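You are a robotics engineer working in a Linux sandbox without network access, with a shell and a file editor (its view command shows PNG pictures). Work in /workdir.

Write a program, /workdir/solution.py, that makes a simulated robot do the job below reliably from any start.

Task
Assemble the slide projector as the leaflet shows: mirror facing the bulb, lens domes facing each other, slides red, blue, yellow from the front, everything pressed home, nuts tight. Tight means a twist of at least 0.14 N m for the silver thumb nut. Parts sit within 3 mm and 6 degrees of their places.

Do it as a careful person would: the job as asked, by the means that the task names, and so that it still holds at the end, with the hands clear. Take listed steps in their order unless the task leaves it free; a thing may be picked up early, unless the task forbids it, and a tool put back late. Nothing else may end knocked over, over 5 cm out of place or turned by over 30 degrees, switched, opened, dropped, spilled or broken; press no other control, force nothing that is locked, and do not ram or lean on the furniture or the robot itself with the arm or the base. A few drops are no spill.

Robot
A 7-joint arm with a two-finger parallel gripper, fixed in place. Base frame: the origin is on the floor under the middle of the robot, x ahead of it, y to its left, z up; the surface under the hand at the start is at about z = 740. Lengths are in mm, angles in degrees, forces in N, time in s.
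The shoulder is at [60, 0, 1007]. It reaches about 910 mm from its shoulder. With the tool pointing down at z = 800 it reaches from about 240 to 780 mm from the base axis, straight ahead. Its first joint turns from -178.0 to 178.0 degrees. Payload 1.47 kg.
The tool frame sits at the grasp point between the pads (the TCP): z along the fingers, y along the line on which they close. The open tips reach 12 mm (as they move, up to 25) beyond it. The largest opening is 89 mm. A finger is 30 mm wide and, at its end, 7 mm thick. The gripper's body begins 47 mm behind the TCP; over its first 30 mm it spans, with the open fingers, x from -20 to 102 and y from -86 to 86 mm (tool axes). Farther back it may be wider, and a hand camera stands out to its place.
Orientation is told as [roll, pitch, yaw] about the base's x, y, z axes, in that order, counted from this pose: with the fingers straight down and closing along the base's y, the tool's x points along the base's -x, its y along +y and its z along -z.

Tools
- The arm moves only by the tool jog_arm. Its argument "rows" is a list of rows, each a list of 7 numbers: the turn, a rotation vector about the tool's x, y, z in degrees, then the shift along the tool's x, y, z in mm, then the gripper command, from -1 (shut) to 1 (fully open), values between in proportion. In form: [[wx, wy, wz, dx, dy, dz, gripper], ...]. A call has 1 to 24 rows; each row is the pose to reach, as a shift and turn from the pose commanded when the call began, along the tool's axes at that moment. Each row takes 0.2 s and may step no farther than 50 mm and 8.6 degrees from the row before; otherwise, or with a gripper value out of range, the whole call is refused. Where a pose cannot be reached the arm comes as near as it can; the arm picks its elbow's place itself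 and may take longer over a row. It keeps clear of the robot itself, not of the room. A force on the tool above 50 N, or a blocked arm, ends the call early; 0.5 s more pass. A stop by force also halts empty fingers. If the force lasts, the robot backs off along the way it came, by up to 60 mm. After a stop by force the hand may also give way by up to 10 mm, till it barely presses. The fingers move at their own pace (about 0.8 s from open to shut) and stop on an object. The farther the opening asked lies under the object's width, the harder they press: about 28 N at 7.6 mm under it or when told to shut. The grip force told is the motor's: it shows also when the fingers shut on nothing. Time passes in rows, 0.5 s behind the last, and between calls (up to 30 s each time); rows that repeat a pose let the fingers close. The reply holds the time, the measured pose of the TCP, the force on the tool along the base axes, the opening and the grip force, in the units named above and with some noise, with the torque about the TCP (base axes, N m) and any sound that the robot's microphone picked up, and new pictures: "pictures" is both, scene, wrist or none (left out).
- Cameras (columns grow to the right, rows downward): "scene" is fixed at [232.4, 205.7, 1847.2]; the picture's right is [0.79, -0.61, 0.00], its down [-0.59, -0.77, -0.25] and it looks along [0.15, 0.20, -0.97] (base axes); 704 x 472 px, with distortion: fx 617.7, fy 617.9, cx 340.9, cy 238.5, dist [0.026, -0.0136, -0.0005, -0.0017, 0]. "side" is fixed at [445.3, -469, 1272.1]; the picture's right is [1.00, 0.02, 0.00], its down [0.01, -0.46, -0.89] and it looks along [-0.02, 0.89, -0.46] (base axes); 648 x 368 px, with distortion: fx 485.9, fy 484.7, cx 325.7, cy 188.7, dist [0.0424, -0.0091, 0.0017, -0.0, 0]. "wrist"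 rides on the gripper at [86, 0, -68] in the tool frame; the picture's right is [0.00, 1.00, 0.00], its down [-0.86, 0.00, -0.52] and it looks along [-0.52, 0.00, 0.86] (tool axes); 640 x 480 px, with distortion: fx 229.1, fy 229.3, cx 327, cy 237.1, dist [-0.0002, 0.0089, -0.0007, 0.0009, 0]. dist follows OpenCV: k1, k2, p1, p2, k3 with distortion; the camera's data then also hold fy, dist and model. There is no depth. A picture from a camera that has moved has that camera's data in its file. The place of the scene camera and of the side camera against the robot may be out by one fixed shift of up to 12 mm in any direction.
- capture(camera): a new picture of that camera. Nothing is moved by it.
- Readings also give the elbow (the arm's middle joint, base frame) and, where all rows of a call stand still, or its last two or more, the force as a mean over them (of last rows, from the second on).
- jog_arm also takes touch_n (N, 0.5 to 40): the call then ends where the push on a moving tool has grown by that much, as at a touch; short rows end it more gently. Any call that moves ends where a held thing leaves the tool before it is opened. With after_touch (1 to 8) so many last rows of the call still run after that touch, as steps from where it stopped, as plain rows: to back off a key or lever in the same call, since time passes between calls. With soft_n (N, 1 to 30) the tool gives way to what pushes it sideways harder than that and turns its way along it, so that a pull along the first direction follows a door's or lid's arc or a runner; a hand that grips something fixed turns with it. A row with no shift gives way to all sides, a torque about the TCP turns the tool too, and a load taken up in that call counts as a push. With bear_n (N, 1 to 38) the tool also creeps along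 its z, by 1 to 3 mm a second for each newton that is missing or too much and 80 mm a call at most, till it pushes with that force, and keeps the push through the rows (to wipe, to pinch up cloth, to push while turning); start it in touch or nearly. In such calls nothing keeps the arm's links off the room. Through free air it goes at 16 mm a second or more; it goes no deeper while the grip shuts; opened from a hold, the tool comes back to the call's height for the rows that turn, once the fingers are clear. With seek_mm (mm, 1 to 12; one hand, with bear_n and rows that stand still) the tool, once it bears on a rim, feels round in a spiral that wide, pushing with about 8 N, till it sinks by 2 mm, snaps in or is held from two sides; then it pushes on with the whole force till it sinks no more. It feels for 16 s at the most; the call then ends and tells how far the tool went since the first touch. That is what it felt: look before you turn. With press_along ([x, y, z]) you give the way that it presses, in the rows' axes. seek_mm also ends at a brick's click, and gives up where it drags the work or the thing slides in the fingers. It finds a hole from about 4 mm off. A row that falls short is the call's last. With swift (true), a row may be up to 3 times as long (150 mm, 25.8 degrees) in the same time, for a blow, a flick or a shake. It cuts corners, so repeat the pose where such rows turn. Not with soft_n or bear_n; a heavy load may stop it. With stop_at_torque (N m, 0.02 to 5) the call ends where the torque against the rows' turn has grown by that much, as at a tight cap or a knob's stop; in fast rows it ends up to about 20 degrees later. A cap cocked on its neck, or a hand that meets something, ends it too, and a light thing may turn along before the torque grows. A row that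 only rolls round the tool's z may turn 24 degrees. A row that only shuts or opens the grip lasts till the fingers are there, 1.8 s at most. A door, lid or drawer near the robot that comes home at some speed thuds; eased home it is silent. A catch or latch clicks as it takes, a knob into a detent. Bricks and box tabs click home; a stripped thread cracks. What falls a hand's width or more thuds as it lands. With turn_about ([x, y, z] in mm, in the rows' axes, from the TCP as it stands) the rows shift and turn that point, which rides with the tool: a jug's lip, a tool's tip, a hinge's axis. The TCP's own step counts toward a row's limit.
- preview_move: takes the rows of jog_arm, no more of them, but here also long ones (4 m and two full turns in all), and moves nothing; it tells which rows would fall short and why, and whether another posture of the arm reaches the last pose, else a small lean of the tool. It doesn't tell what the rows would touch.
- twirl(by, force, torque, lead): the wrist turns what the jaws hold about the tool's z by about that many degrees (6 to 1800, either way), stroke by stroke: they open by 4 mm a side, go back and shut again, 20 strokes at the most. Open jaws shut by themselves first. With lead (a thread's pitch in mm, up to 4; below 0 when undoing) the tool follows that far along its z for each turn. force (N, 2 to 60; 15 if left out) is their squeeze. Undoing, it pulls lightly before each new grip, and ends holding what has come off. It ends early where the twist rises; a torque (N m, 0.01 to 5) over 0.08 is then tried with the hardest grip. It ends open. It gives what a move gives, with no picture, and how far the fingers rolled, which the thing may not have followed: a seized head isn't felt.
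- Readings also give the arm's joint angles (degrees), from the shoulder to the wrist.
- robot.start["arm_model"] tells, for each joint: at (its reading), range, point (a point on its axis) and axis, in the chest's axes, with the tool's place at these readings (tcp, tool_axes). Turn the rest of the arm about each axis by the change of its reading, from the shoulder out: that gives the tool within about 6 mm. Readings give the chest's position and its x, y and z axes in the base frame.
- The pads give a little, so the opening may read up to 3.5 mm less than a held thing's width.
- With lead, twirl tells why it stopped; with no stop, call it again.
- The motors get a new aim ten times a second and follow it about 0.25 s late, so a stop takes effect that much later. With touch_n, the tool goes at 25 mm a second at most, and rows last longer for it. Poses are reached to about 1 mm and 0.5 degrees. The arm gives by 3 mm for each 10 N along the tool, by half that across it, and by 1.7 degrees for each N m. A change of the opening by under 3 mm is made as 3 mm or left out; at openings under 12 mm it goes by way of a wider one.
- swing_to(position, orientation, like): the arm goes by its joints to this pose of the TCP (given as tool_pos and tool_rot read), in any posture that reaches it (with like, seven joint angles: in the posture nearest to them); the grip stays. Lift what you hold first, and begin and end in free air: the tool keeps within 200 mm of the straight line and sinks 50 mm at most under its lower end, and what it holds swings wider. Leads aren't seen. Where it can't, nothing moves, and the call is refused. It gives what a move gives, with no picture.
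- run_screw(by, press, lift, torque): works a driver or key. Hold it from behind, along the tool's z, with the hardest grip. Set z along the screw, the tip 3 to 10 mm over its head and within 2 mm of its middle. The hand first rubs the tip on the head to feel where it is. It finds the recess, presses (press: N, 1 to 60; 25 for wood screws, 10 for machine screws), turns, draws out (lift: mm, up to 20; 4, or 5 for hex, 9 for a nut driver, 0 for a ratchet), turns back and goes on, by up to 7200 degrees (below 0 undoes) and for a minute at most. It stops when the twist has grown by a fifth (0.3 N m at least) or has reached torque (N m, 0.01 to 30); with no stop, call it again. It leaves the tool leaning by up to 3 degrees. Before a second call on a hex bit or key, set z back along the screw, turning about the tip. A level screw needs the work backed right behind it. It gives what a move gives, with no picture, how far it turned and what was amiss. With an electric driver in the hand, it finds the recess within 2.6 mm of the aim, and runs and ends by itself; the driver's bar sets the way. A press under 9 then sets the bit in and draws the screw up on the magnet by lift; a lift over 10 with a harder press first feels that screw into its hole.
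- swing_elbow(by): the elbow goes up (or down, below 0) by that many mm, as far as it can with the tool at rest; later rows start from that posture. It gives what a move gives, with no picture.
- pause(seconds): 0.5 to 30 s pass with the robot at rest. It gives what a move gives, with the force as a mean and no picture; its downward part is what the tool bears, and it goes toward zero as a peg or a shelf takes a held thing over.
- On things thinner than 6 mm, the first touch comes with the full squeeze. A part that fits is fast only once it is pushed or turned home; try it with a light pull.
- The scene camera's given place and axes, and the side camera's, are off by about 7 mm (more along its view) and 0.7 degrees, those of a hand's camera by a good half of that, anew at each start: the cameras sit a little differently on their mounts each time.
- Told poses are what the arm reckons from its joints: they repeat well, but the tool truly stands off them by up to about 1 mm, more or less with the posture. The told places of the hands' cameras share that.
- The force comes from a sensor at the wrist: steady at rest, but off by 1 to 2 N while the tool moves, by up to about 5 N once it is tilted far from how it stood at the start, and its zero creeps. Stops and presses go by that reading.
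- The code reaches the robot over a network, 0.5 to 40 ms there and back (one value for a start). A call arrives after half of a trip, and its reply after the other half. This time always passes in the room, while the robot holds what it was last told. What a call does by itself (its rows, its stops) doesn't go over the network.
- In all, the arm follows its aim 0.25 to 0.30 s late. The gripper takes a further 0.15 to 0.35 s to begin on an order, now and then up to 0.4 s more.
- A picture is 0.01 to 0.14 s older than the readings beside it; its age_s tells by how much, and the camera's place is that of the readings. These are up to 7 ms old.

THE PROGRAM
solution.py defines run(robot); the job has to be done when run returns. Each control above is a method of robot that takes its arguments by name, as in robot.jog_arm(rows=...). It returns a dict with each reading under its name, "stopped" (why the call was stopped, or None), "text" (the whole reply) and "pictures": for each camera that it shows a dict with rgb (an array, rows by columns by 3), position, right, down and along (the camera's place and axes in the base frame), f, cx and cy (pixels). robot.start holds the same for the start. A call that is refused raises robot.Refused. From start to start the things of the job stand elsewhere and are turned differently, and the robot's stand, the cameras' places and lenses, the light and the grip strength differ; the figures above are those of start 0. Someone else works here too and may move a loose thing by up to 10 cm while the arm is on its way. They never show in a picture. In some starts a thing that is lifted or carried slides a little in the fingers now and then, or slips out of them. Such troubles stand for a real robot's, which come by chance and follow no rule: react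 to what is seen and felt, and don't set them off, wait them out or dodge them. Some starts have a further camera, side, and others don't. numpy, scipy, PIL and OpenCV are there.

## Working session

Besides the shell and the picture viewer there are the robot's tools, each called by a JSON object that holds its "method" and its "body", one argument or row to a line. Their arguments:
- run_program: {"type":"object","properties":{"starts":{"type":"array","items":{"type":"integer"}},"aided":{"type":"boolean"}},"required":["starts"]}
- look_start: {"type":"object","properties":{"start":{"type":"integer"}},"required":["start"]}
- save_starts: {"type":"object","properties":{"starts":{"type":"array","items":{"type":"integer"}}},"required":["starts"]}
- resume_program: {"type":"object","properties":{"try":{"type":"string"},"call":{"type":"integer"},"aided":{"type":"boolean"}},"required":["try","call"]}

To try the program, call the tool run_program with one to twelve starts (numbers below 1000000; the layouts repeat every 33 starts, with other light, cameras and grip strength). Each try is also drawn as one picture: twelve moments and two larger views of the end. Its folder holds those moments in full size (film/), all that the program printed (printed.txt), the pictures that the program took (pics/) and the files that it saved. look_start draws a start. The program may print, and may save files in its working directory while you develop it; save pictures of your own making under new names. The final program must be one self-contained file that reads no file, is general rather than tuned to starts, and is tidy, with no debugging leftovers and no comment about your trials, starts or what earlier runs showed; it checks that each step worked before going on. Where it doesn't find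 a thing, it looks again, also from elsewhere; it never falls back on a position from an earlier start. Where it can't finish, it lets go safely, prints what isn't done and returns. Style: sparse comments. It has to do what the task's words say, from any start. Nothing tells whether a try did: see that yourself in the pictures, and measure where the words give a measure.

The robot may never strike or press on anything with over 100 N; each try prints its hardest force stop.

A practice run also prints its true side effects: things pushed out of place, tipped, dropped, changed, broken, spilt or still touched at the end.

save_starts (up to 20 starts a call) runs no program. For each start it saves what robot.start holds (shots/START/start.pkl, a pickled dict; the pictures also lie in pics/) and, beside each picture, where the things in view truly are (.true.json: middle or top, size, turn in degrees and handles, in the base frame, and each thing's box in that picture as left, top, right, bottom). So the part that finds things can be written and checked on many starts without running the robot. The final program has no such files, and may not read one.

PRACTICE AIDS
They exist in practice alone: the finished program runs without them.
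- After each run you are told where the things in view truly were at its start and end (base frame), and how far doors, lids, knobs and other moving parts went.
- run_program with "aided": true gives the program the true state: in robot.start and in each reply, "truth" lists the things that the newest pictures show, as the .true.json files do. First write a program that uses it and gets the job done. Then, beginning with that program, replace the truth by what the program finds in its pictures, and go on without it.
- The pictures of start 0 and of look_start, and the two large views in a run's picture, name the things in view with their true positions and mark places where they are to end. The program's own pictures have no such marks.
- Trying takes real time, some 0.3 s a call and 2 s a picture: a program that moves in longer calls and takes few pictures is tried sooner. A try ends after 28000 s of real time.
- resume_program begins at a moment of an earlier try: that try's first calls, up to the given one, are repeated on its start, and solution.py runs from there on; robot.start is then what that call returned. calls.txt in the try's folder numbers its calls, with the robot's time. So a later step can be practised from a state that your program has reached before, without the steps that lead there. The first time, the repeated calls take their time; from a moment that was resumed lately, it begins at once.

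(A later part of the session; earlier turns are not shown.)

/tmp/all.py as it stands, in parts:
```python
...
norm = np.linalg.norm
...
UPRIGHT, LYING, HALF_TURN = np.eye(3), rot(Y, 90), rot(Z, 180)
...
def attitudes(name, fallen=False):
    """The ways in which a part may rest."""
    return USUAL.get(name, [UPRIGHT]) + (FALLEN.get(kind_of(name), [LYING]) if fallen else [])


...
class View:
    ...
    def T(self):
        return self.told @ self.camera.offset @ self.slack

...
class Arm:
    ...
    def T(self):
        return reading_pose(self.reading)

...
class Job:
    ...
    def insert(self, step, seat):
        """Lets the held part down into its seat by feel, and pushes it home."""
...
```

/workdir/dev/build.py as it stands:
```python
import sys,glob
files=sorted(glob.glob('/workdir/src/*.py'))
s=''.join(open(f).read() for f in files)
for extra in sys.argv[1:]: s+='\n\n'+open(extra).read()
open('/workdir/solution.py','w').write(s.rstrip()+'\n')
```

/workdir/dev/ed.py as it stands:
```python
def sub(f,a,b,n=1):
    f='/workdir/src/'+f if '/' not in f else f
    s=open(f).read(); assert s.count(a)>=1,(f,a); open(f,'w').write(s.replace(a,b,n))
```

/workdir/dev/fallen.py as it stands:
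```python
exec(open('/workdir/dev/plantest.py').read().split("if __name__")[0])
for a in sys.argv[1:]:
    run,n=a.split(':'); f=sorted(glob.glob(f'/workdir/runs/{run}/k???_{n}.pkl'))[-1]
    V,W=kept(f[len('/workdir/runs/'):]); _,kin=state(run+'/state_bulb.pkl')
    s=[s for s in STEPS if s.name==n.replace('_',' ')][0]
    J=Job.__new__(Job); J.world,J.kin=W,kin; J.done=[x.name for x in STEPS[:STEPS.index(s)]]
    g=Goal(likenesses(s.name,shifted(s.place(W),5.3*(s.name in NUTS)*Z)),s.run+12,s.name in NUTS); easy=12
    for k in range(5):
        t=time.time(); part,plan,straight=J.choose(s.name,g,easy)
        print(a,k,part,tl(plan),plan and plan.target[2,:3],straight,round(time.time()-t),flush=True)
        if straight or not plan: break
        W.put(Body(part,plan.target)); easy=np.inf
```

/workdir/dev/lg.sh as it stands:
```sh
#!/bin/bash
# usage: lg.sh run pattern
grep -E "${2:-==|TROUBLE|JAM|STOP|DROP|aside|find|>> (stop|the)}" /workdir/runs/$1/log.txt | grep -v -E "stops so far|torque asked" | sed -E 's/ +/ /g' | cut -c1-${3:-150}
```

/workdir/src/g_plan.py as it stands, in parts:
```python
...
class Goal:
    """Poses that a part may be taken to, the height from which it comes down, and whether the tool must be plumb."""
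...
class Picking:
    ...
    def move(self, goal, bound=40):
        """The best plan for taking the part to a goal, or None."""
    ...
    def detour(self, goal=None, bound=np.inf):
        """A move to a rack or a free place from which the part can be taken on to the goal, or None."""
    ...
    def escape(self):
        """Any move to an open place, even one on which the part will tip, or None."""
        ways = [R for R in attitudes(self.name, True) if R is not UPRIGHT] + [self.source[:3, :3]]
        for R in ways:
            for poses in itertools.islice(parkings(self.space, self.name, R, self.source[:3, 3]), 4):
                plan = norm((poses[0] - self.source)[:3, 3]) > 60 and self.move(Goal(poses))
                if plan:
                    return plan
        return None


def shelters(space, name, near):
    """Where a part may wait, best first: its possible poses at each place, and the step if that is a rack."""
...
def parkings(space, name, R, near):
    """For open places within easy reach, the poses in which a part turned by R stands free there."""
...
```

```bash
cd /workdir && python3 - <<'EOF'
import sys; sys.path.insert(0,'dev')
from ed import sub
sub('src/g_plan.py','''        """Any move to an open place, even one on which the part will tip, or None."""
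        ways = [R for R in attitudes(self.name, True) if R is not UPRIGHT] + [self.source[:3, :3]]
        for R in ways:
            for poses in itertools.islice(parkings(self.space, self.name, R, self.source[:3, 3]), 4):
                plan = norm((poses[0] - self.source)[:3, 3]) > 60 and self.move(Goal(poses))
                if plan:
                    return plan
        return None
''','''        """A move after which the part can be stood up, else one to any open place as it lies now, or None."""
        space, name, here = self.space, self.name, self.source[:3, 3]
        standing = [T for poses, _ in shelters(space, name, here) for T in poses if T[2, 2] > 0.9]
        plan = self.detour(Goal(np.array(standing))) if standing else None
        for poses in itertools.islice(parkings(space, name, self.source[:3, :3], here), 1, 5):
            plan = plan or self.move(Goal(poses))
        return plan
''')
EOF
python3 dev/fallen.py 019_start38:carrier 019_start46:red_slide 019_start41:yellow_slide 019_start46:strap
```

```text
019_start38:carrier 0 carrier (4.4, 73.6, [18, 0], None, [524.0, 388.0, 748.0]) [-1.  0.  0.] False 57
019_start38:carrier 1 carrier (18.0, 73.6, [30, 60], None, [535.0, 370.0, 740.0]) [0. 0. 1.] False 2
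019_start38:carrier 2 carrier (2.5, 73.6, [0, 0], None, [421.0, 458.0, 760.0]) [0. 0. 1.] True 0
019_start46:red_slide 0 red slide (8.8, 49.8, [2, 2], None, [652.0, -84.0, 741.0]) [ 0.5  -0.    0.86] False 36
019_start46:red_slide 1 red slide (3.9, 3, [30, 0], None, [338.0, 462.0, 777.0]) [-0.  0.  1.] True 0
019_start41:yellow_slide 0 yellow slide (8.1, 49.8, [14, 14], None, [348.0, 483.0, 743.0]) [ 0.97 -0.08  0.23] False 13
019_start41:yellow_slide 1 yellow slide (12.0, 49.8, [32, 45], 'rack', [543.0, 219.0, 749.0]) [-0. -0.  1.] False 0
019_start41:yellow_slide 2 yellow slide (2.4, 3, [0, 0], None, [543.0, 365.0, 777.0]) [-0.  0.  1.] True 0
019_start46:strap 0 strap None None False 9
```

```bash
cd /workdir && python3 dev/build.py dev/dbg.py && python3 -c "import ast;ast.parse(open('solution.py').read())" && df -h /workdir | tail -1 && du -sh runs
```

```text
/dev/vda        252G  4.1G   78G   5% /
2.5G	runs
```

{"method": "run_program", "body": {
  "starts": [4,5,8,10,12,14,15,17]
}}

```text
start 4: the program ran to its end; ended at 976 s after 364 calls; force stops 0; side effects: none; picture: runs/020_start4/film.png
truly, at the start (base frame, mm): projector bed middle [330.0, 321.0, 788.0], turned 122.0 degrees; black-framed mirror middle [29.0, 561.0, 779.0], turned -37.0 degrees; condenser lens middle [-9.0, 589.0, 779.0], turned -37.0 degrees; condenser lens middle [71.0, 529.0, 779.0], turned -37.0 degrees; green heat filter middle [108.0, 501.0, 779.0], turned -37.0 degrees; red lamp house middle [125.0, 716.0, 797.0], turned -126.0 degrees; cream slide carrier middle [591.0, 209.0, 770.0], turned 141.0 degrees; red glass slide middle [456.0, 76.0, 774.0], turned -44.0 degrees; blue glass slide middle [485.0, 48.0, 774.0], turned -44.0 degrees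; yellow glass slide middle [428.0, 104.0, 774.0], turned -44.0 degrees; black lens barrel middle [694.0, 301.0, 765.0], turned 179.0 degrees; brass strap middle [555.0, 92.0, 761.0], turned -44.0 degrees; projector bulb middle [146.0, 472.0, 780.0], turned -37.0 degrees; black chimney cowl middle [211.0, 548.0, 759.0], turned 140.0 degrees; cream tilt knob middle [704.0, 42.0, 749.0], turned -13.0 degrees; silver thumb nut middle [529.0, -1.0, 755.0], turned -44.0 degrees
truly, at the end (base frame, mm): projector bed middle [330.0, 320.0, 788.0], turned 122.0 degrees; black-framed mirror middle [403.0, 202.0, 796.0], turned 122.0 degrees; condenser lens middle [365.0, 264.0, 796.0], turned 122.0 degrees; condenser lens middle [338.0, 307.0, 796.0], turned -58.0 degrees; green heat filter middle [352.0, 286.0, 796.0], turned -58.0 degrees; red lamp house middle [370.0, 256.0, 808.0], turned 122.0 degrees; cream slide carrier middle [315.0, 344.0, 781.0], turned -58.0 degrees; red glass slide middle [364.0, 375.0, 802.0], turned -58.0 degrees; blue glass slide middle [315.0, 345.0, 802.0], turned -58.0 degrees; yellow glass slide middle [266.0, 314.0, 802.0], turned -58.0 degrees; black lens barrel middle [276.0, 407.0, 795.0], turned 122.0 degrees; brass strap middle [280.0, 399.0, 821.0], turned -58.0 degrees; projector bulb middle [385.0, 232.0, 798.0], turned -105.0 degrees; black chimney cowl middle [384.0, 232.0, 856.0], turned 170.0 degrees; cream tilt knob middle [298.0, 465.0, 773.0], turned 111.0 degrees; silver thumb nut middle [249.0, 381.0, 831.0], turned -21.0 degrees
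The projector is assembled.

start 5: the program ran to its end; ended at 1010 s after 355 calls; force stops 0; side effects: none; picture: runs/020_start5/film.png
truly, at the start (base frame, mm): projector bed middle [401.0, 438.0, 788.0], turned 49.0 degrees; black-framed mirror middle [138.0, 574.0, 779.0], turned -21.0 degrees; condenser lens middle [94.0, 591.0, 779.0], turned -21.0 degrees; condenser lens middle [188.0, 555.0, 779.0], turned -21.0 degrees; green heat filter middle [231.0, 538.0, 779.0], turned -21.0 degrees; red lamp house middle [186.0, 687.0, 797.0], turned -108.0 degrees; cream slide carrier middle [607.0, 291.0, 770.0], turned -42.0 degrees; red glass slide middle [544.0, 167.0, 774.0], turned -42.0 degrees; blue glass slide middle [573.0, 141.0, 774.0], turned -42.0 degrees; yellow glass slide middle [514.0, 194.0, 774.0], turned -42.0 degrees; black lens barrel middle [708.0, 291.0, 774.0], turned 17.0 degrees; brass strap middle [641.0, 187.0, 761.0], turned -42.0 degrees; projector bulb middle [275.0, 521.0, 780.0], turned -21.0 degrees; black chimney cowl middle [276.0, 613.0, 759.0], turned 152.0 degrees; cream tilt knob middle [751.0, 111.0, 755.0], turned -84.0 degrees; silver thumb nut middle [618.0, 93.0, 755.0], turned -42.0 degrees
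truly, at the end (base frame, mm): projector bed middle [401.0, 438.0, 788.0], turned 49.0 degrees; black-framed mirror middle [310.0, 333.0, 796.0], turned 49.0 degrees; condenser lens middle [358.0, 388.0, 796.0], turned 49.0 degrees; condenser lens middle [391.0, 425.0, 796.0], turned -131.0 degrees; green heat filter middle [374.0, 407.0, 796.0], turned -131.0 degrees; red lamp house middle [352.0, 379.0, 808.0], turned 49.0 degrees; cream slide carrier middle [420.0, 459.0, 781.0], turned 49.0 degrees; red glass slide middle [463.0, 421.0, 802.0], turned -132.0 degrees; blue glass slide middle [420.0, 459.0, 802.0], turned 49.0 degrees; yellow glass slide middle [376.0, 497.0, 802.0], turned 49.0 degrees; black lens barrel middle [468.0, 515.0, 795.0], turned 49.0 degrees; brass strap middle [463.0, 509.0, 821.0], turned 49.0 degrees; projector bulb middle [333.0, 359.0, 798.0], turned 3.0 degrees; black chimney cowl middle [333.0, 358.0, 856.0], turned 143.0 degrees; cream tilt knob middle [530.0, 511.0, 773.0], turned 49.0 degrees; silver thumb nut middle [435.0, 533.0, 831.0], turned -78.0 degrees
The projector is assembled.

start 8: the program ran to its end; ended at 999 s after 357 calls; force stops 0; side effects: none; picture: runs/020_start8/film.png
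truly, at the start (base frame, mm): projector bed middle [504.0, 417.0, 788.0], turned -116.0 degrees; black-framed mirror middle [126.0, 596.0, 779.0], turned -44.0 degrees; condenser lens middle [93.0, 628.0, 779.0], turned -44.0 degrees; condenser lens middle [164.0, 559.0, 779.0], turned -44.0 degrees; green heat filter middle [198.0, 526.0, 779.0], turned -44.0 degrees; red lamp house middle [267.0, 757.0, 797.0], turned -138.0 degrees; cream slide carrier middle [767.0, 354.0, 761.0], turned 54.0 degrees; red glass slide middle [573.0, 191.0, 774.0], turned -45.0 degrees; blue glass slide middle [601.0, 163.0, 774.0], turned -45.0 degrees; yellow glass slide middle [544.0, 219.0, 774.0], turned -45.0 degrees; black lens barrel middle [768.0, 248.0, 774.0], turned -46.0 degrees; brass strap middle [672.0, 205.0, 761.0], turned -45.0 degrees; projector bulb middle [232.0, 493.0, 780.0], turned -44.0 degrees; black chimney cowl middle [382.0, 624.0, 759.0], turned -4.0 degrees; cream tilt knob middle [653.0, 50.0, 758.0], turned -137.0 degrees; silver thumb nut middle [643.0, 113.0, 755.0], turned -45.0 degrees
truly, at the end (base frame, mm): projector bed middle [503.0, 416.0, 788.0], turned -116.0 degrees; black-framed mirror middle [564.0, 541.0, 796.0], turned -116.0 degrees; condenser lens middle [533.0, 475.0, 796.0], turned -116.0 degrees; condenser lens middle [510.0, 430.0, 796.0], turned 64.0 degrees; green heat filter middle [521.0, 453.0, 796.0], turned -116.0 degrees; red lamp house middle [537.0, 485.0, 808.0], turned -116.0 degrees; cream slide carrier middle [492.0, 391.0, 781.0], turned 64.0 degrees; red glass slide middle [440.0, 416.0, 802.0], turned -116.0 degrees; blue glass slide middle [491.0, 391.0, 802.0], turned -116.0 degrees; yellow glass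 slide middle [544.0, 365.0, 802.0], turned -116.0 degrees; black lens barrel middle [459.0, 324.0, 795.0], turned -116.0 degrees; brass strap middle [462.0, 331.0, 821.0], turned -116.0 degrees; projector bulb middle [549.0, 509.0, 798.0], turned -119.0 degrees; black chimney cowl middle [550.0, 510.0, 856.0], turned -17.0 degrees; cream tilt knob middle [398.0, 312.0, 773.0], turned -119.0 degrees; silver thumb nut middle [495.0, 315.0, 831.0], turned -94.0 degrees
The projector is assembled.

start 10: the program ran to its end; ended at 872 s after 350 calls; force stops 0; side effects: none; picture: runs/020_start10/film.png
truly, at the start (base frame, mm): projector bed middle [483.0, 406.0, 788.0], turned 165.0 degrees; black-framed mirror middle [161.0, 607.0, 779.0], turned -36.0 degrees; condenser lens middle [123.0, 635.0, 779.0], turned -36.0 degrees; condenser lens middle [204.0, 575.0, 779.0], turned -36.0 degrees; green heat filter middle [241.0, 548.0, 779.0], turned -36.0 degrees; red lamp house middle [210.0, 765.0, 797.0], turned 135.0 degrees; cream slide carrier middle [675.0, 276.0, 770.0], turned -43.0 degrees; red glass slide middle [609.0, 153.0, 774.0], turned -43.0 degrees; blue glass slide middle [638.0, 126.0, 774.0], turned -43.0 degrees; yellow glass slide middle [579.0, 180.0, 774.0], turned -43.0 degrees; black lens barrel middle [853.0, 256.0, 770.0], turned 82.0 degrees; brass strap middle [707.0, 171.0, 761.0], turned -43.0 degrees; projector bulb middle [279.0, 520.0, 780.0], turned -36.0 degrees; black chimney cowl middle [313.0, 672.0, 759.0], turned -173.0 degrees; cream tilt knob middle [805.0, 111.0, 758.0], turned -148.0 degrees; silver thumb nut middle [681.0, 61.0, 755.0], turned 96.0 degrees
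truly, at the end (base frame, mm): projector bed middle [483.0, 404.0, 788.0], turned 164.0 degrees; black-framed mirror middle [617.0, 367.0, 796.0], turned 164.0 degrees; condenser lens middle [123.0, 635.0, 779.0], turned -36.0 degrees; condenser lens middle [204.0, 575.0, 779.0], turned -36.0 degrees; green heat filter middle [241.0, 548.0, 779.0], turned -36.0 degrees; red lamp house middle [210.0, 765.0, 797.0], turned 135.0 degrees; cream slide carrier middle [675.0, 276.0, 770.0], turned -43.0 degrees; red glass slide middle [609.0, 153.0, 774.0], turned -43.0 degrees; blue glass slide middle [638.0, 126.0, 774.0], turned -43.0 degrees; yellow glass slide middle [579.0, 180.0, 774.0], turned -43.0 degrees; black lens barrel middle [853.0, 256.0, 770.0], turned 82.0 degrees; brass strap middle [707.0, 171.0, 761.0], turned -43.0 degrees; projector bulb middle [583.0, 377.0, 798.0], turned -107.0 degrees; black chimney cowl middle [313.0, 672.0, 759.0], turned -173.0 degrees; cream tilt knob middle [361.0, 489.0, 773.0], turned -109.0 degrees; silver thumb nut middle [681.0, 61.0, 755.0], turned 96.0 degrees
Stopped: mirror: it was not found
Not done: mirror, lens 1, lens 2, filter, house, cowl, barrel, strap, nut 1, nut 2, carrier, red slide, blue slide, yellow slide

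start 12: the program ran to its end; ended at 1027 s after 384 calls; force stops 0; side effects: none; picture: runs/020_start12/film.png
truly, at the start (base frame, mm): projector bed middle [485.0, 314.0, 788.0], turned -139.0 degrees; black-framed mirror middle [114.0, 531.0, 779.0], turned -37.0 degrees; condenser lens middle [76.0, 559.0, 779.0], turned -37.0 degrees; condenser lens middle [156.0, 500.0, 779.0], turned -37.0 degrees; green heat filter middle [194.0, 471.0, 779.0], turned -37.0 degrees; red lamp house middle [180.0, 703.0, 797.0], turned -107.0 degrees; cream slide carrier middle [739.0, 247.0, 761.0], turned 37.0 degrees; red glass slide middle [519.0, 92.0, 774.0], turned -43.0 degrees; blue glass slide middle [549.0, 65.0, 774.0], turned -43.0 degrees; yellow glass slide middle [490.0, 120.0, 774.0], turned -43.0 degrees; black lens barrel middle [712.0, 156.0, 774.0], turned -44.0 degrees; brass strap middle [618.0, 110.0, 761.0], turned -43.0 degrees; projector bulb middle [205.0, 413.0, 761.0], turned -129.0 degrees; black chimney cowl middle [317.0, 509.0, 758.0], turned 73.0 degrees; cream tilt knob middle [701.0, 72.0, 758.0], turned -63.0 degrees; silver thumb nut middle [593.0, 17.0, 755.0], turned -43.0 degrees
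truly, at the end (base frame, mm): projector bed middle [485.0, 313.0, 788.0], turned -139.0 degrees; black-framed mirror middle [590.0, 405.0, 796.0], turned -139.0 degrees; condenser lens middle [535.0, 357.0, 796.0], turned -139.0 degrees; condenser lens middle [498.0, 324.0, 796.0], turned 41.0 degrees; green heat filter middle [516.0, 340.0, 796.0], turned -139.0 degrees; red lamp house middle [543.0, 363.0, 808.0], turned -139.0 degrees; cream slide carrier middle [464.0, 295.0, 781.0], turned 41.0 degrees; red glass slide middle [426.0, 339.0, 802.0], turned 41.0 degrees; blue glass slide middle [464.0, 295.0, 802.0], turned -138.0 degrees; yellow glass slide middle [503.0, 252.0, 802.0], turned -139.0 degrees; black lens barrel middle [408.0, 246.0, 795.0], turned -139.0 degrees; brass strap middle [414.0, 251.0, 821.0], turned -139.0 degrees; projector bulb middle [563.0, 382.0, 798.0], turned 31.0 degrees; black chimney cowl middle [564.0, 381.0, 856.0], turned 98.0 degrees; cream tilt knob middle [347.0, 258.0, 773.0], turned 29.0 degrees; silver thumb nut middle [390.0, 279.0, 831.0], turned -72.0 degrees
The projector is assembled.

start 14: the program ran to its end; ended at 1038 s after 399 calls; force stops 0; side effects: none; picture: runs/020_start14/film.png
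truly, at the start (base frame, mm): projector bed middle [413.0, 467.0, 788.0], turned -24.0 degrees; black-framed mirror middle [66.0, 644.0, 779.0], turned -42.0 degrees; condenser lens middle [31.0, 676.0, 779.0], turned -42.0 degrees; condenser lens middle [106.0, 609.0, 779.0], turned -42.0 degrees; green heat filter middle [141.0, 577.0, 779.0], turned -42.0 degrees; red lamp house middle [190.0, 792.0, 797.0], turned -109.0 degrees; cream slide carrier middle [573.0, 311.0, 770.0], turned -45.0 degrees; red glass slide middle [502.0, 191.0, 774.0], turned -45.0 degrees; blue glass slide middle [530.0, 163.0, 774.0], turned -45.0 degrees; yellow glass slide middle [474.0, 219.0, 774.0], turned -45.0 degrees; black lens barrel middle [697.0, 248.0, 774.0], turned -46.0 degrees; brass strap middle [601.0, 205.0, 761.0], turned -45.0 degrees; projector bulb middle [176.0, 546.0, 780.0], turned -42.0 degrees; black chimney cowl middle [156.0, 657.0, 759.0], turned -136.0 degrees; cream tilt knob middle [697.0, 129.0, 758.0], turned -103.0 degrees; silver thumb nut middle [591.0, 112.0, 755.0], turned 47.0 degrees
truly, at the end (base frame, mm): projector bed middle [413.0, 466.0, 788.0], turned -24.0 degrees; black-framed mirror middle [285.0, 521.0, 796.0], turned -24.0 degrees; condenser lens middle [352.0, 492.0, 796.0], turned -24.0 degrees; condenser lens middle [398.0, 472.0, 796.0], turned 156.0 degrees; green heat filter middle [375.0, 482.0, 796.0], turned 156.0 degrees; red lamp house middle [343.0, 497.0, 808.0], turned -24.0 degrees; cream slide carrier middle [439.0, 455.0, 781.0], turned -23.0 degrees; red glass slide middle [415.0, 402.0, 802.0], turned -23.0 degrees; blue glass slide middle [439.0, 455.0, 802.0], turned -23.0 degrees; yellow glass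 slide middle [462.0, 508.0, 802.0], turned -24.0 degrees; black lens barrel middle [506.0, 425.0, 796.0], turned -24.0 degrees; brass strap middle [499.0, 428.0, 821.0], turned 156.0 degrees; projector bulb middle [318.0, 508.0, 798.0], turned -69.0 degrees; black chimney cowl middle [317.0, 508.0, 856.0], turned 174.0 degrees; cream tilt knob middle [522.0, 365.0, 773.0], turned -136.0 degrees; silver thumb nut middle [514.0, 462.0, 831.0], turned 107.0 degrees
The projector is assembled.

start 15: the program ran to its end; ended at 1091 s after 406 calls; force stops 0; side effects: none; picture: runs/020_start15/film.png
truly, at the start (base frame, mm): projector bed middle [443.0, 396.0, 788.0], turned 39.0 degrees; black-framed mirror middle [78.0, 605.0, 779.0], turned -49.0 degrees; condenser lens middle [47.0, 640.0, 779.0], turned -49.0 degrees; condenser lens middle [113.0, 565.0, 779.0], turned -49.0 degrees; green heat filter middle [144.0, 530.0, 779.0], turned -49.0 degrees; red lamp house middle [152.0, 797.0, 795.0], turned 75.0 degrees; cream slide carrier middle [631.0, 310.0, 770.0], turned 20.0 degrees; red glass slide middle [534.0, 136.0, 774.0], turned -41.0 degrees; blue glass slide middle [565.0, 110.0, 774.0], turned -41.0 degrees; yellow glass slide middle [504.0, 162.0, 774.0], turned -41.0 degrees; black lens barrel middle [725.0, 206.0, 774.0], turned -42.0 degrees; brass strap middle [632.0, 157.0, 761.0], turned -41.0 degrees; projector bulb middle [175.0, 495.0, 780.0], turned -49.0 degrees; black chimney cowl middle [222.0, 558.0, 759.0], turned 97.0 degrees; cream tilt knob middle [781.0, 165.0, 758.0], turned 152.0 degrees; silver thumb nut middle [610.0, 63.0, 755.0], turned -41.0 degrees
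truly, at the end (base frame, mm): projector bed middle [439.0, 397.0, 788.0], turned 39.0 degrees; black-framed mirror middle [331.0, 308.0, 796.0], turned 39.0 degrees; condenser lens middle [388.0, 354.0, 796.0], turned 39.0 degrees; condenser lens middle [426.0, 386.0, 796.0], turned -141.0 degrees; green heat filter middle [407.0, 371.0, 796.0], turned -140.0 degrees; red lamp house middle [380.0, 348.0, 808.0], turned 39.0 degrees; cream slide carrier middle [460.0, 415.0, 781.0], turned 40.0 degrees; red glass slide middle [497.0, 370.0, 802.0], turned 40.0 degrees; blue glass slide middle [460.0, 414.0, 802.0], turned 39.0 degrees; yellow glass slide middle [423.0, 460.0, 802.0], turned 39.0 degrees; black lens barrel middle [517.0, 461.0, 795.0], turned 39.0 degrees; brass strap middle [510.0, 457.0, 821.0], turned 39.0 degrees; projector bulb middle [359.0, 331.0, 798.0], turned -80.0 degrees; black chimney cowl middle [359.0, 330.0, 856.0], turned 21.0 degrees; cream tilt knob middle [578.0, 448.0, 773.0], turned -170.0 degrees; silver thumb nut middle [488.0, 485.0, 831.0], turned -13.0 degrees
The projector is assembled.

start 17: the program ran to its end; ended at 984 s after 369 calls; force stops 0; side effects: none; picture: runs/020_start17/film.png
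truly, at the start (base frame, mm): projector bed middle [415.0, 362.0, 788.0], turned -133.0 degrees; black-framed mirror middle [112.0, 493.0, 779.0], turned -36.0 degrees; condenser lens middle [74.0, 521.0, 779.0], turned -36.0 degrees; condenser lens middle [154.0, 461.0, 779.0], turned -36.0 degrees; green heat filter middle [192.0, 433.0, 779.0], turned -36.0 degrees; red lamp house middle [264.0, 679.0, 795.0], turned 107.0 degrees; cream slide carrier middle [634.0, 212.0, 770.0], turned -50.0 degrees; red glass slide middle [553.0, 99.0, 774.0], turned -50.0 degrees; blue glass slide middle [579.0, 68.0, 774.0], turned -50.0 degrees; yellow glass slide middle [527.0, 130.0, 774.0], turned -50.0 degrees; black lens barrel middle [779.0, 210.0, 770.0], turned 62.0 degrees; brass strap middle [653.0, 104.0, 761.0], turned -50.0 degrees; projector bulb middle [230.0, 405.0, 780.0], turned -36.0 degrees; black chimney cowl middle [377.0, 577.0, 756.0], turned -116.0 degrees; cream tilt knob middle [483.0, 59.0, 749.0], turned -131.0 degrees; silver thumb nut middle [596.0, 23.0, 755.0], turned -103.0 degrees
truly, at the end (base frame, mm): projector bed middle [415.0, 361.0, 788.0], turned -133.0 degrees; black-framed mirror middle [510.0, 462.0, 796.0], turned -134.0 degrees; condenser lens middle [460.0, 409.0, 796.0], turned -133.0 degrees; condenser lens middle [426.0, 372.0, 796.0], turned 47.0 degrees; green heat filter middle [443.0, 390.0, 796.0], turned -133.0 degrees; red lamp house middle [467.0, 416.0, 808.0], turned -134.0 degrees; cream slide carrier middle [396.0, 340.0, 781.0], turned 47.0 degrees; red glass slide middle [354.0, 379.0, 802.0], turned 47.0 degrees; blue glass slide middle [396.0, 341.0, 802.0], turned -133.0 degrees; yellow glass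 slide middle [439.0, 301.0, 802.0], turned -133.0 degrees; black lens barrel middle [345.0, 287.0, 795.0], turned -133.0 degrees; brass strap middle [351.0, 291.0, 821.0], turned -134.0 degrees; projector bulb middle [487.0, 437.0, 798.0], turned -90.0 degrees; black chimney cowl middle [487.0, 436.0, 856.0], turned -114.0 degrees; cream tilt knob middle [283.0, 293.0, 773.0], turned -121.0 degrees; silver thumb nut middle [377.0, 267.0, 831.0], turned -33.0 degrees
The projector is assembled.
```

```bash
cd /workdir; sed -n '/== mirror/,$p' runs/020_start10/log.txt | sed -E 's/ +/ /g' | cut -c1-170 | head -50; for s in 4 5 8 12 14 15 17; do echo "--$s"; dev/lg.sh 020_start$s "TROUBLE|JAM|STOP|aside|find|sag|>> (stop|the)" 130; done
```

```text
[69] == mirror
[69] take mirror 2.5 55.8 75.8 [0, 0]
[70] travel 18 [ 0.44 -0.82 0.68 -0.14 -0.22 -0.17] [ 53. 39. 36. 88. -26. 61. -48.]
[71] spot mirror [ 0.39 -0.08 -0.04 -0.23 -0.07 0.35] [1.92 0.71]
[75] down [0.18 0.07 0.04 0.12 0.27 0.18] [-0.3 0. 0.4]
[76] grip 55.8 56.1 25.7 [-0.5 -0.1 0.6] [ 0.26 0.01 -0.06 0.12 0.27 0.18]
[79] travel 29 [-0.2 1.64 0.15 -0.24 0.1 0.09] [33. 46. 2. 67. -2. 67. 49.]
[80] in hand [ 0.14 -0.06 1.38 0.17 -0.39 0.02] 0.53
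[80] aim [0.28 0.12 0.01] 0.5 573
[84] depth [ 0.36 -0.13 25.06] [-0.4 0. 0. ]
[85] >> None ['the tool went since the first touch: [-1.0, -3.5, -1.4]']
[85] depth [-0.64 -3.53 0.06] [-2. -0.8 9.5]
[86] pressed [-0.34 -3.13 -0.04] [-5.4 -3.2 15.4]
[90] verify [-1.4 -2.99 -0.15] [ 0.21 0.11 -0.73] 0.48
[91] travel 4 [-0.18 -0.93 0.01 -0. -0.1 -0.14] [34. 39. 2. 68. -1. 73. 52.]
[93] travel 16 [-0.22 -0.49 0.01 -0.2 -0. 0.06] [ 20. 40. 18. 69. -12. 73. -46.]
[94] verify [-0.96 -2.77 0.18] [ 0.58 -0.56 -0.64] 0.37
[94] TROUBLE it does not sit in its place
[96] travel 18 [ 0.4 -0.28 -0.5 -0.1 -0.2 -0.14] [35. 40. 1. 63. -0. 77. 62.]
[98] travel 19 [ 0. -0.44 -0.1 -0.4 -0.1 0.16] [ 20. 41. 20. 64. -13. 77. -56.]
[99] find mirror [-0.35 0.31] [616.84 366.92 795.86] [ 0. -0. 1.]
[101] travel 20 [ 0.09 -0.29 -0.54 -0.2 0.1 -0.52] [37. 41. -2. 66. 1. 73. 72.]
[104] travel 22 [ 0.52 0.25 -0.04 0.2 0.1 -0.12] [ 18. 43. 22. 66. -15. 74. -65.]
[105] find close mirror [-0.34 0.35] [616.57 366.79 796.14] [0.01 0. 1. ]
[105] spot mirror [ 0.01 -0.11 0.04 -0.02 -0.08 0.03] [-0.28 0.36]
[105] spot mirror [ 3.85 -1.17 0.04 -0. -0.07 0.03] [-0.28 0.36]
[106] travel 17 [ 0.47 -1.35 -0.4 0.1 -0.2 0.36] [72. 45. 8. 58. -6. 77. 85.]
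[108] travel 10 [ 0.43 -0.7 -1.3 0.2 0.3 -0.31] [48. 23. -2. 92. 1. 64. 82.]
[110] travel 10 [ 0.8 1.3 -0.1 -0.4 -0. 0.04] [ 24. 46. -11. 56. 8. 78. 79.]
[113] travel 24 [ 0.16 -0.36 -0.3 0.1 0.3 0.34] [ 4. 46. 15. 56. -11. 78. -78.]
[115] travel 10 [-0.53 -0.16 1. -0. -0.2 -0.11] [ 19. 26. 27. 92. -13. 65. -75.]
[117] travel 11 [-1.2 -0.73 0.3 0.2 0. 0.06] [ 54. 49. 32. 57. -24. 80. -72.]
[120] travel 21 [ 0.32 0.08 -0.87 0.09 -0.4 -0.13] [ 5. -13. 6. 139. 4. 20. -3.]
[122] travel 10 [-1.11 -0.43 0.81 -0.17 0.3 -0.05] [ 25. -14. 19. 140. 11. 19. -8.]
[124] travel 9 [ 0.05 0.37 -0.58 0.02 0.2 0.12] [ 46. -15. 30. 139. 19. 20. -14.]
[125] find mirror [0.32 0.6 ] [616.97 367.04 796.02] [-0.01 -0.01 1. ]
[126] travel 20 [-0.41 -0.9 -0.27 -0.3 0.3 -0.11] [32. 42. 7. 66. -5. 73. 75.]
[129] travel 22 [-0.2 -0.27 0.33 0. 0. 0.18] [ 13. 44. 30. 66. -21. 74. -62.]
[130] find close mirror [-0.32 0.36] [616.72 366.68 796.24] [0.01 0. 1. ]
[130] spot mirror [-0. 0.01 0.06 0. 0.01 0.01] [-0.31 0.36]
[130] spot mirror [ 3.84 -1.05 0.06 0.01 0.04 0.02] [-0.31 0.37]
[132] travel 24 [-1.56 0.42 -0.42 -0.03 -0.03 0.01] [ 66. 30. 13. 87. -9. 52. 128.]
[134] travel 12 [-0.03 -0.73 0.3 -0. 0.2 0.09] [ 45. 28. 1. 86. -1. 66. 123.]
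[136] travel 12 [ 0.79 -0.26 0.99 -0.13 -0.33 0.05] [ 25. 30. -10. 87. 6. 52. 119.]
[139] travel 35 [-0.48 0.03 -0.35 -0.33 -0.3 0.35] [ -11. 33. 30. 86. -20. 53. -111.]
[141] travel 10 [ 1.13 -0.63 -0.4 0. 0.2 -0.31] [ 10. 34. 42. 86. -23. 70. -109.]
[143] travel 11 [ 0.03 -0.07 -0.22 0.11 0.3 -0.13] [ 36. 39. 48. 85. -33. 58. -104.]
[146] travel 29 [ 0.88 0.37 0.01 0.13 -0.1 -0.05] [ -7. -14. 18. 139. 12. 20. -9.]
[148] travel 9 [-0.3 -0.16 0.4 -0.05 0.2 -0.21] [ 12. -16. 32. 139. 20. 20. -15.]
[150] travel 10 [ 0.48 -0.76 0.09 -0.1 -0.3 0.28] [ 34. -17. 42. 138. 27. 22. -20.]
--4
[36] >> stopped in row 6: it sank and bears again, or is held from two sides; the commanded pose is now the measured one ['the too
[57] >> stopped in row 6: it sank and bears again, or is held from two sides; the commanded pose is now the measured one ['the too
[232] >> stopped in row 6: it sank and bears again, or is held from two sides; the commanded pose is now the measured one ['the to
[252] >> stopped in row 6: it sank and bears again, or is held from two sides; the commanded pose is now the measured one ['the to
[275] >> stopped in row 6: it sank and bears again, or is held from two sides; the commanded pose is now the measured one ['the to
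--5
[85] >> stopped in row 6: it sank and bears again, or is held from two sides; the commanded pose is now the measured one ['the too
[129] >> stopped in row 6: it sank and bears again, or is held from two sides; the commanded pose is now the measured one ['the to
[190] >> stopped in row 6: it sank and bears again, or is held from two sides; the commanded pose is now the measured one ['the to
[269] >> stopped in row 6: it sank and bears again, or is held from two sides; the commanded pose is now the measured one ['the to
--8
[36] >> stopped in row 6: it sank and bears again, or is held from two sides; the commanded pose is now the measured one ['the too
[56] >> stopped in row 6: it sank and bears again, or is held from two sides; the commanded pose is now the measured one ['the too
[250] >> stopped in row 6: it sank and bears again, or is held from two sides; the commanded pose is now the measured one ['the to
--12
[43] sag 61 [ -26. 40. 76. 141. 11. 32. -103.]
[111] >> stopped in row 6: it sank and bears again, or is held from two sides; the commanded pose is now the measured one ['the to
[212] >> stopped in row 6: it sank and bears again, or is held from two sides; the commanded pose is now the measured one ['the to
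[299] >> stopped in row 6: it sank and bears again, or is held from two sides; the commanded pose is now the measured one ['the to
--14
[117] >> stopped in row 4: the held thing left the tool; the commanded pose is now the measured one []
[117] TROUBLE stopped in row 4: the held thing left the tool; the commanded pose is now the measured one
[123] find lens 2 [1.42 0.5 ] [106.38 609.28 776.68] [0.01 0.01 1. ]
[129] find close lens 2 [1.78 0.47] [105.39 609.49 778.67] [-0.01 0. 1. ]
[158] >> stopped in row 4: the held thing left the tool; the commanded pose is now the measured one []
[158] TROUBLE stopped in row 4: the held thing left the tool; the commanded pose is now the measured one
[165] find filter [1.54 0.29] [141.6 575.55 778.68] [-0.02 0. 1. ]
[171] find close filter [2.31 0.48] [141.15 577.23 785.71] [-0. -0.29 -0.96]
[200] sag 25 [ 11. 39. 51. 92. -0. 67. -100.]
--15
[55] >> stopped in row 6: it sank and bears again, or is held from two sides; the commanded pose is now the measured one ['the too
[84] >> stopped in row 6: it sank and bears again, or is held from two sides; the commanded pose is now the measured one ['the too
[248] >> stopped in row 6: it sank and bears again, or is held from two sides; the commanded pose is now the measured one ['the to
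[256] >> stopped in row 6: it sank and bears again, or is held from two sides; the commanded pose is now the measured one ['the to
[262] find host bed [-0.72 0.33 -0.02] 0.55
[269] >> stopped in row 6: it sank and bears again, or is held from two sides; the commanded pose is now the measured one ['the to
[294] >> stopped in row 5: the held thing left the tool; the commanded pose is now the measured one []
[294] TROUBLE stopped in row 5: the held thing left the tool; the commanded pose is now the measured one
[301] find nut 2 [1.03 0.66] [651.62 61.09 755.18] [-0. -0. 1.]
[307] find close nut 2 [1.17 0.62] [651.81 60.89 755.04] [-0. -0. 1.]
--17
[167] find host bed [-0.48 0.31 0. ] 0.04
[282] >> stopped in row 6: it sank and bears again, or is held from two sides; the commanded pose is now the measured one ['the to
```

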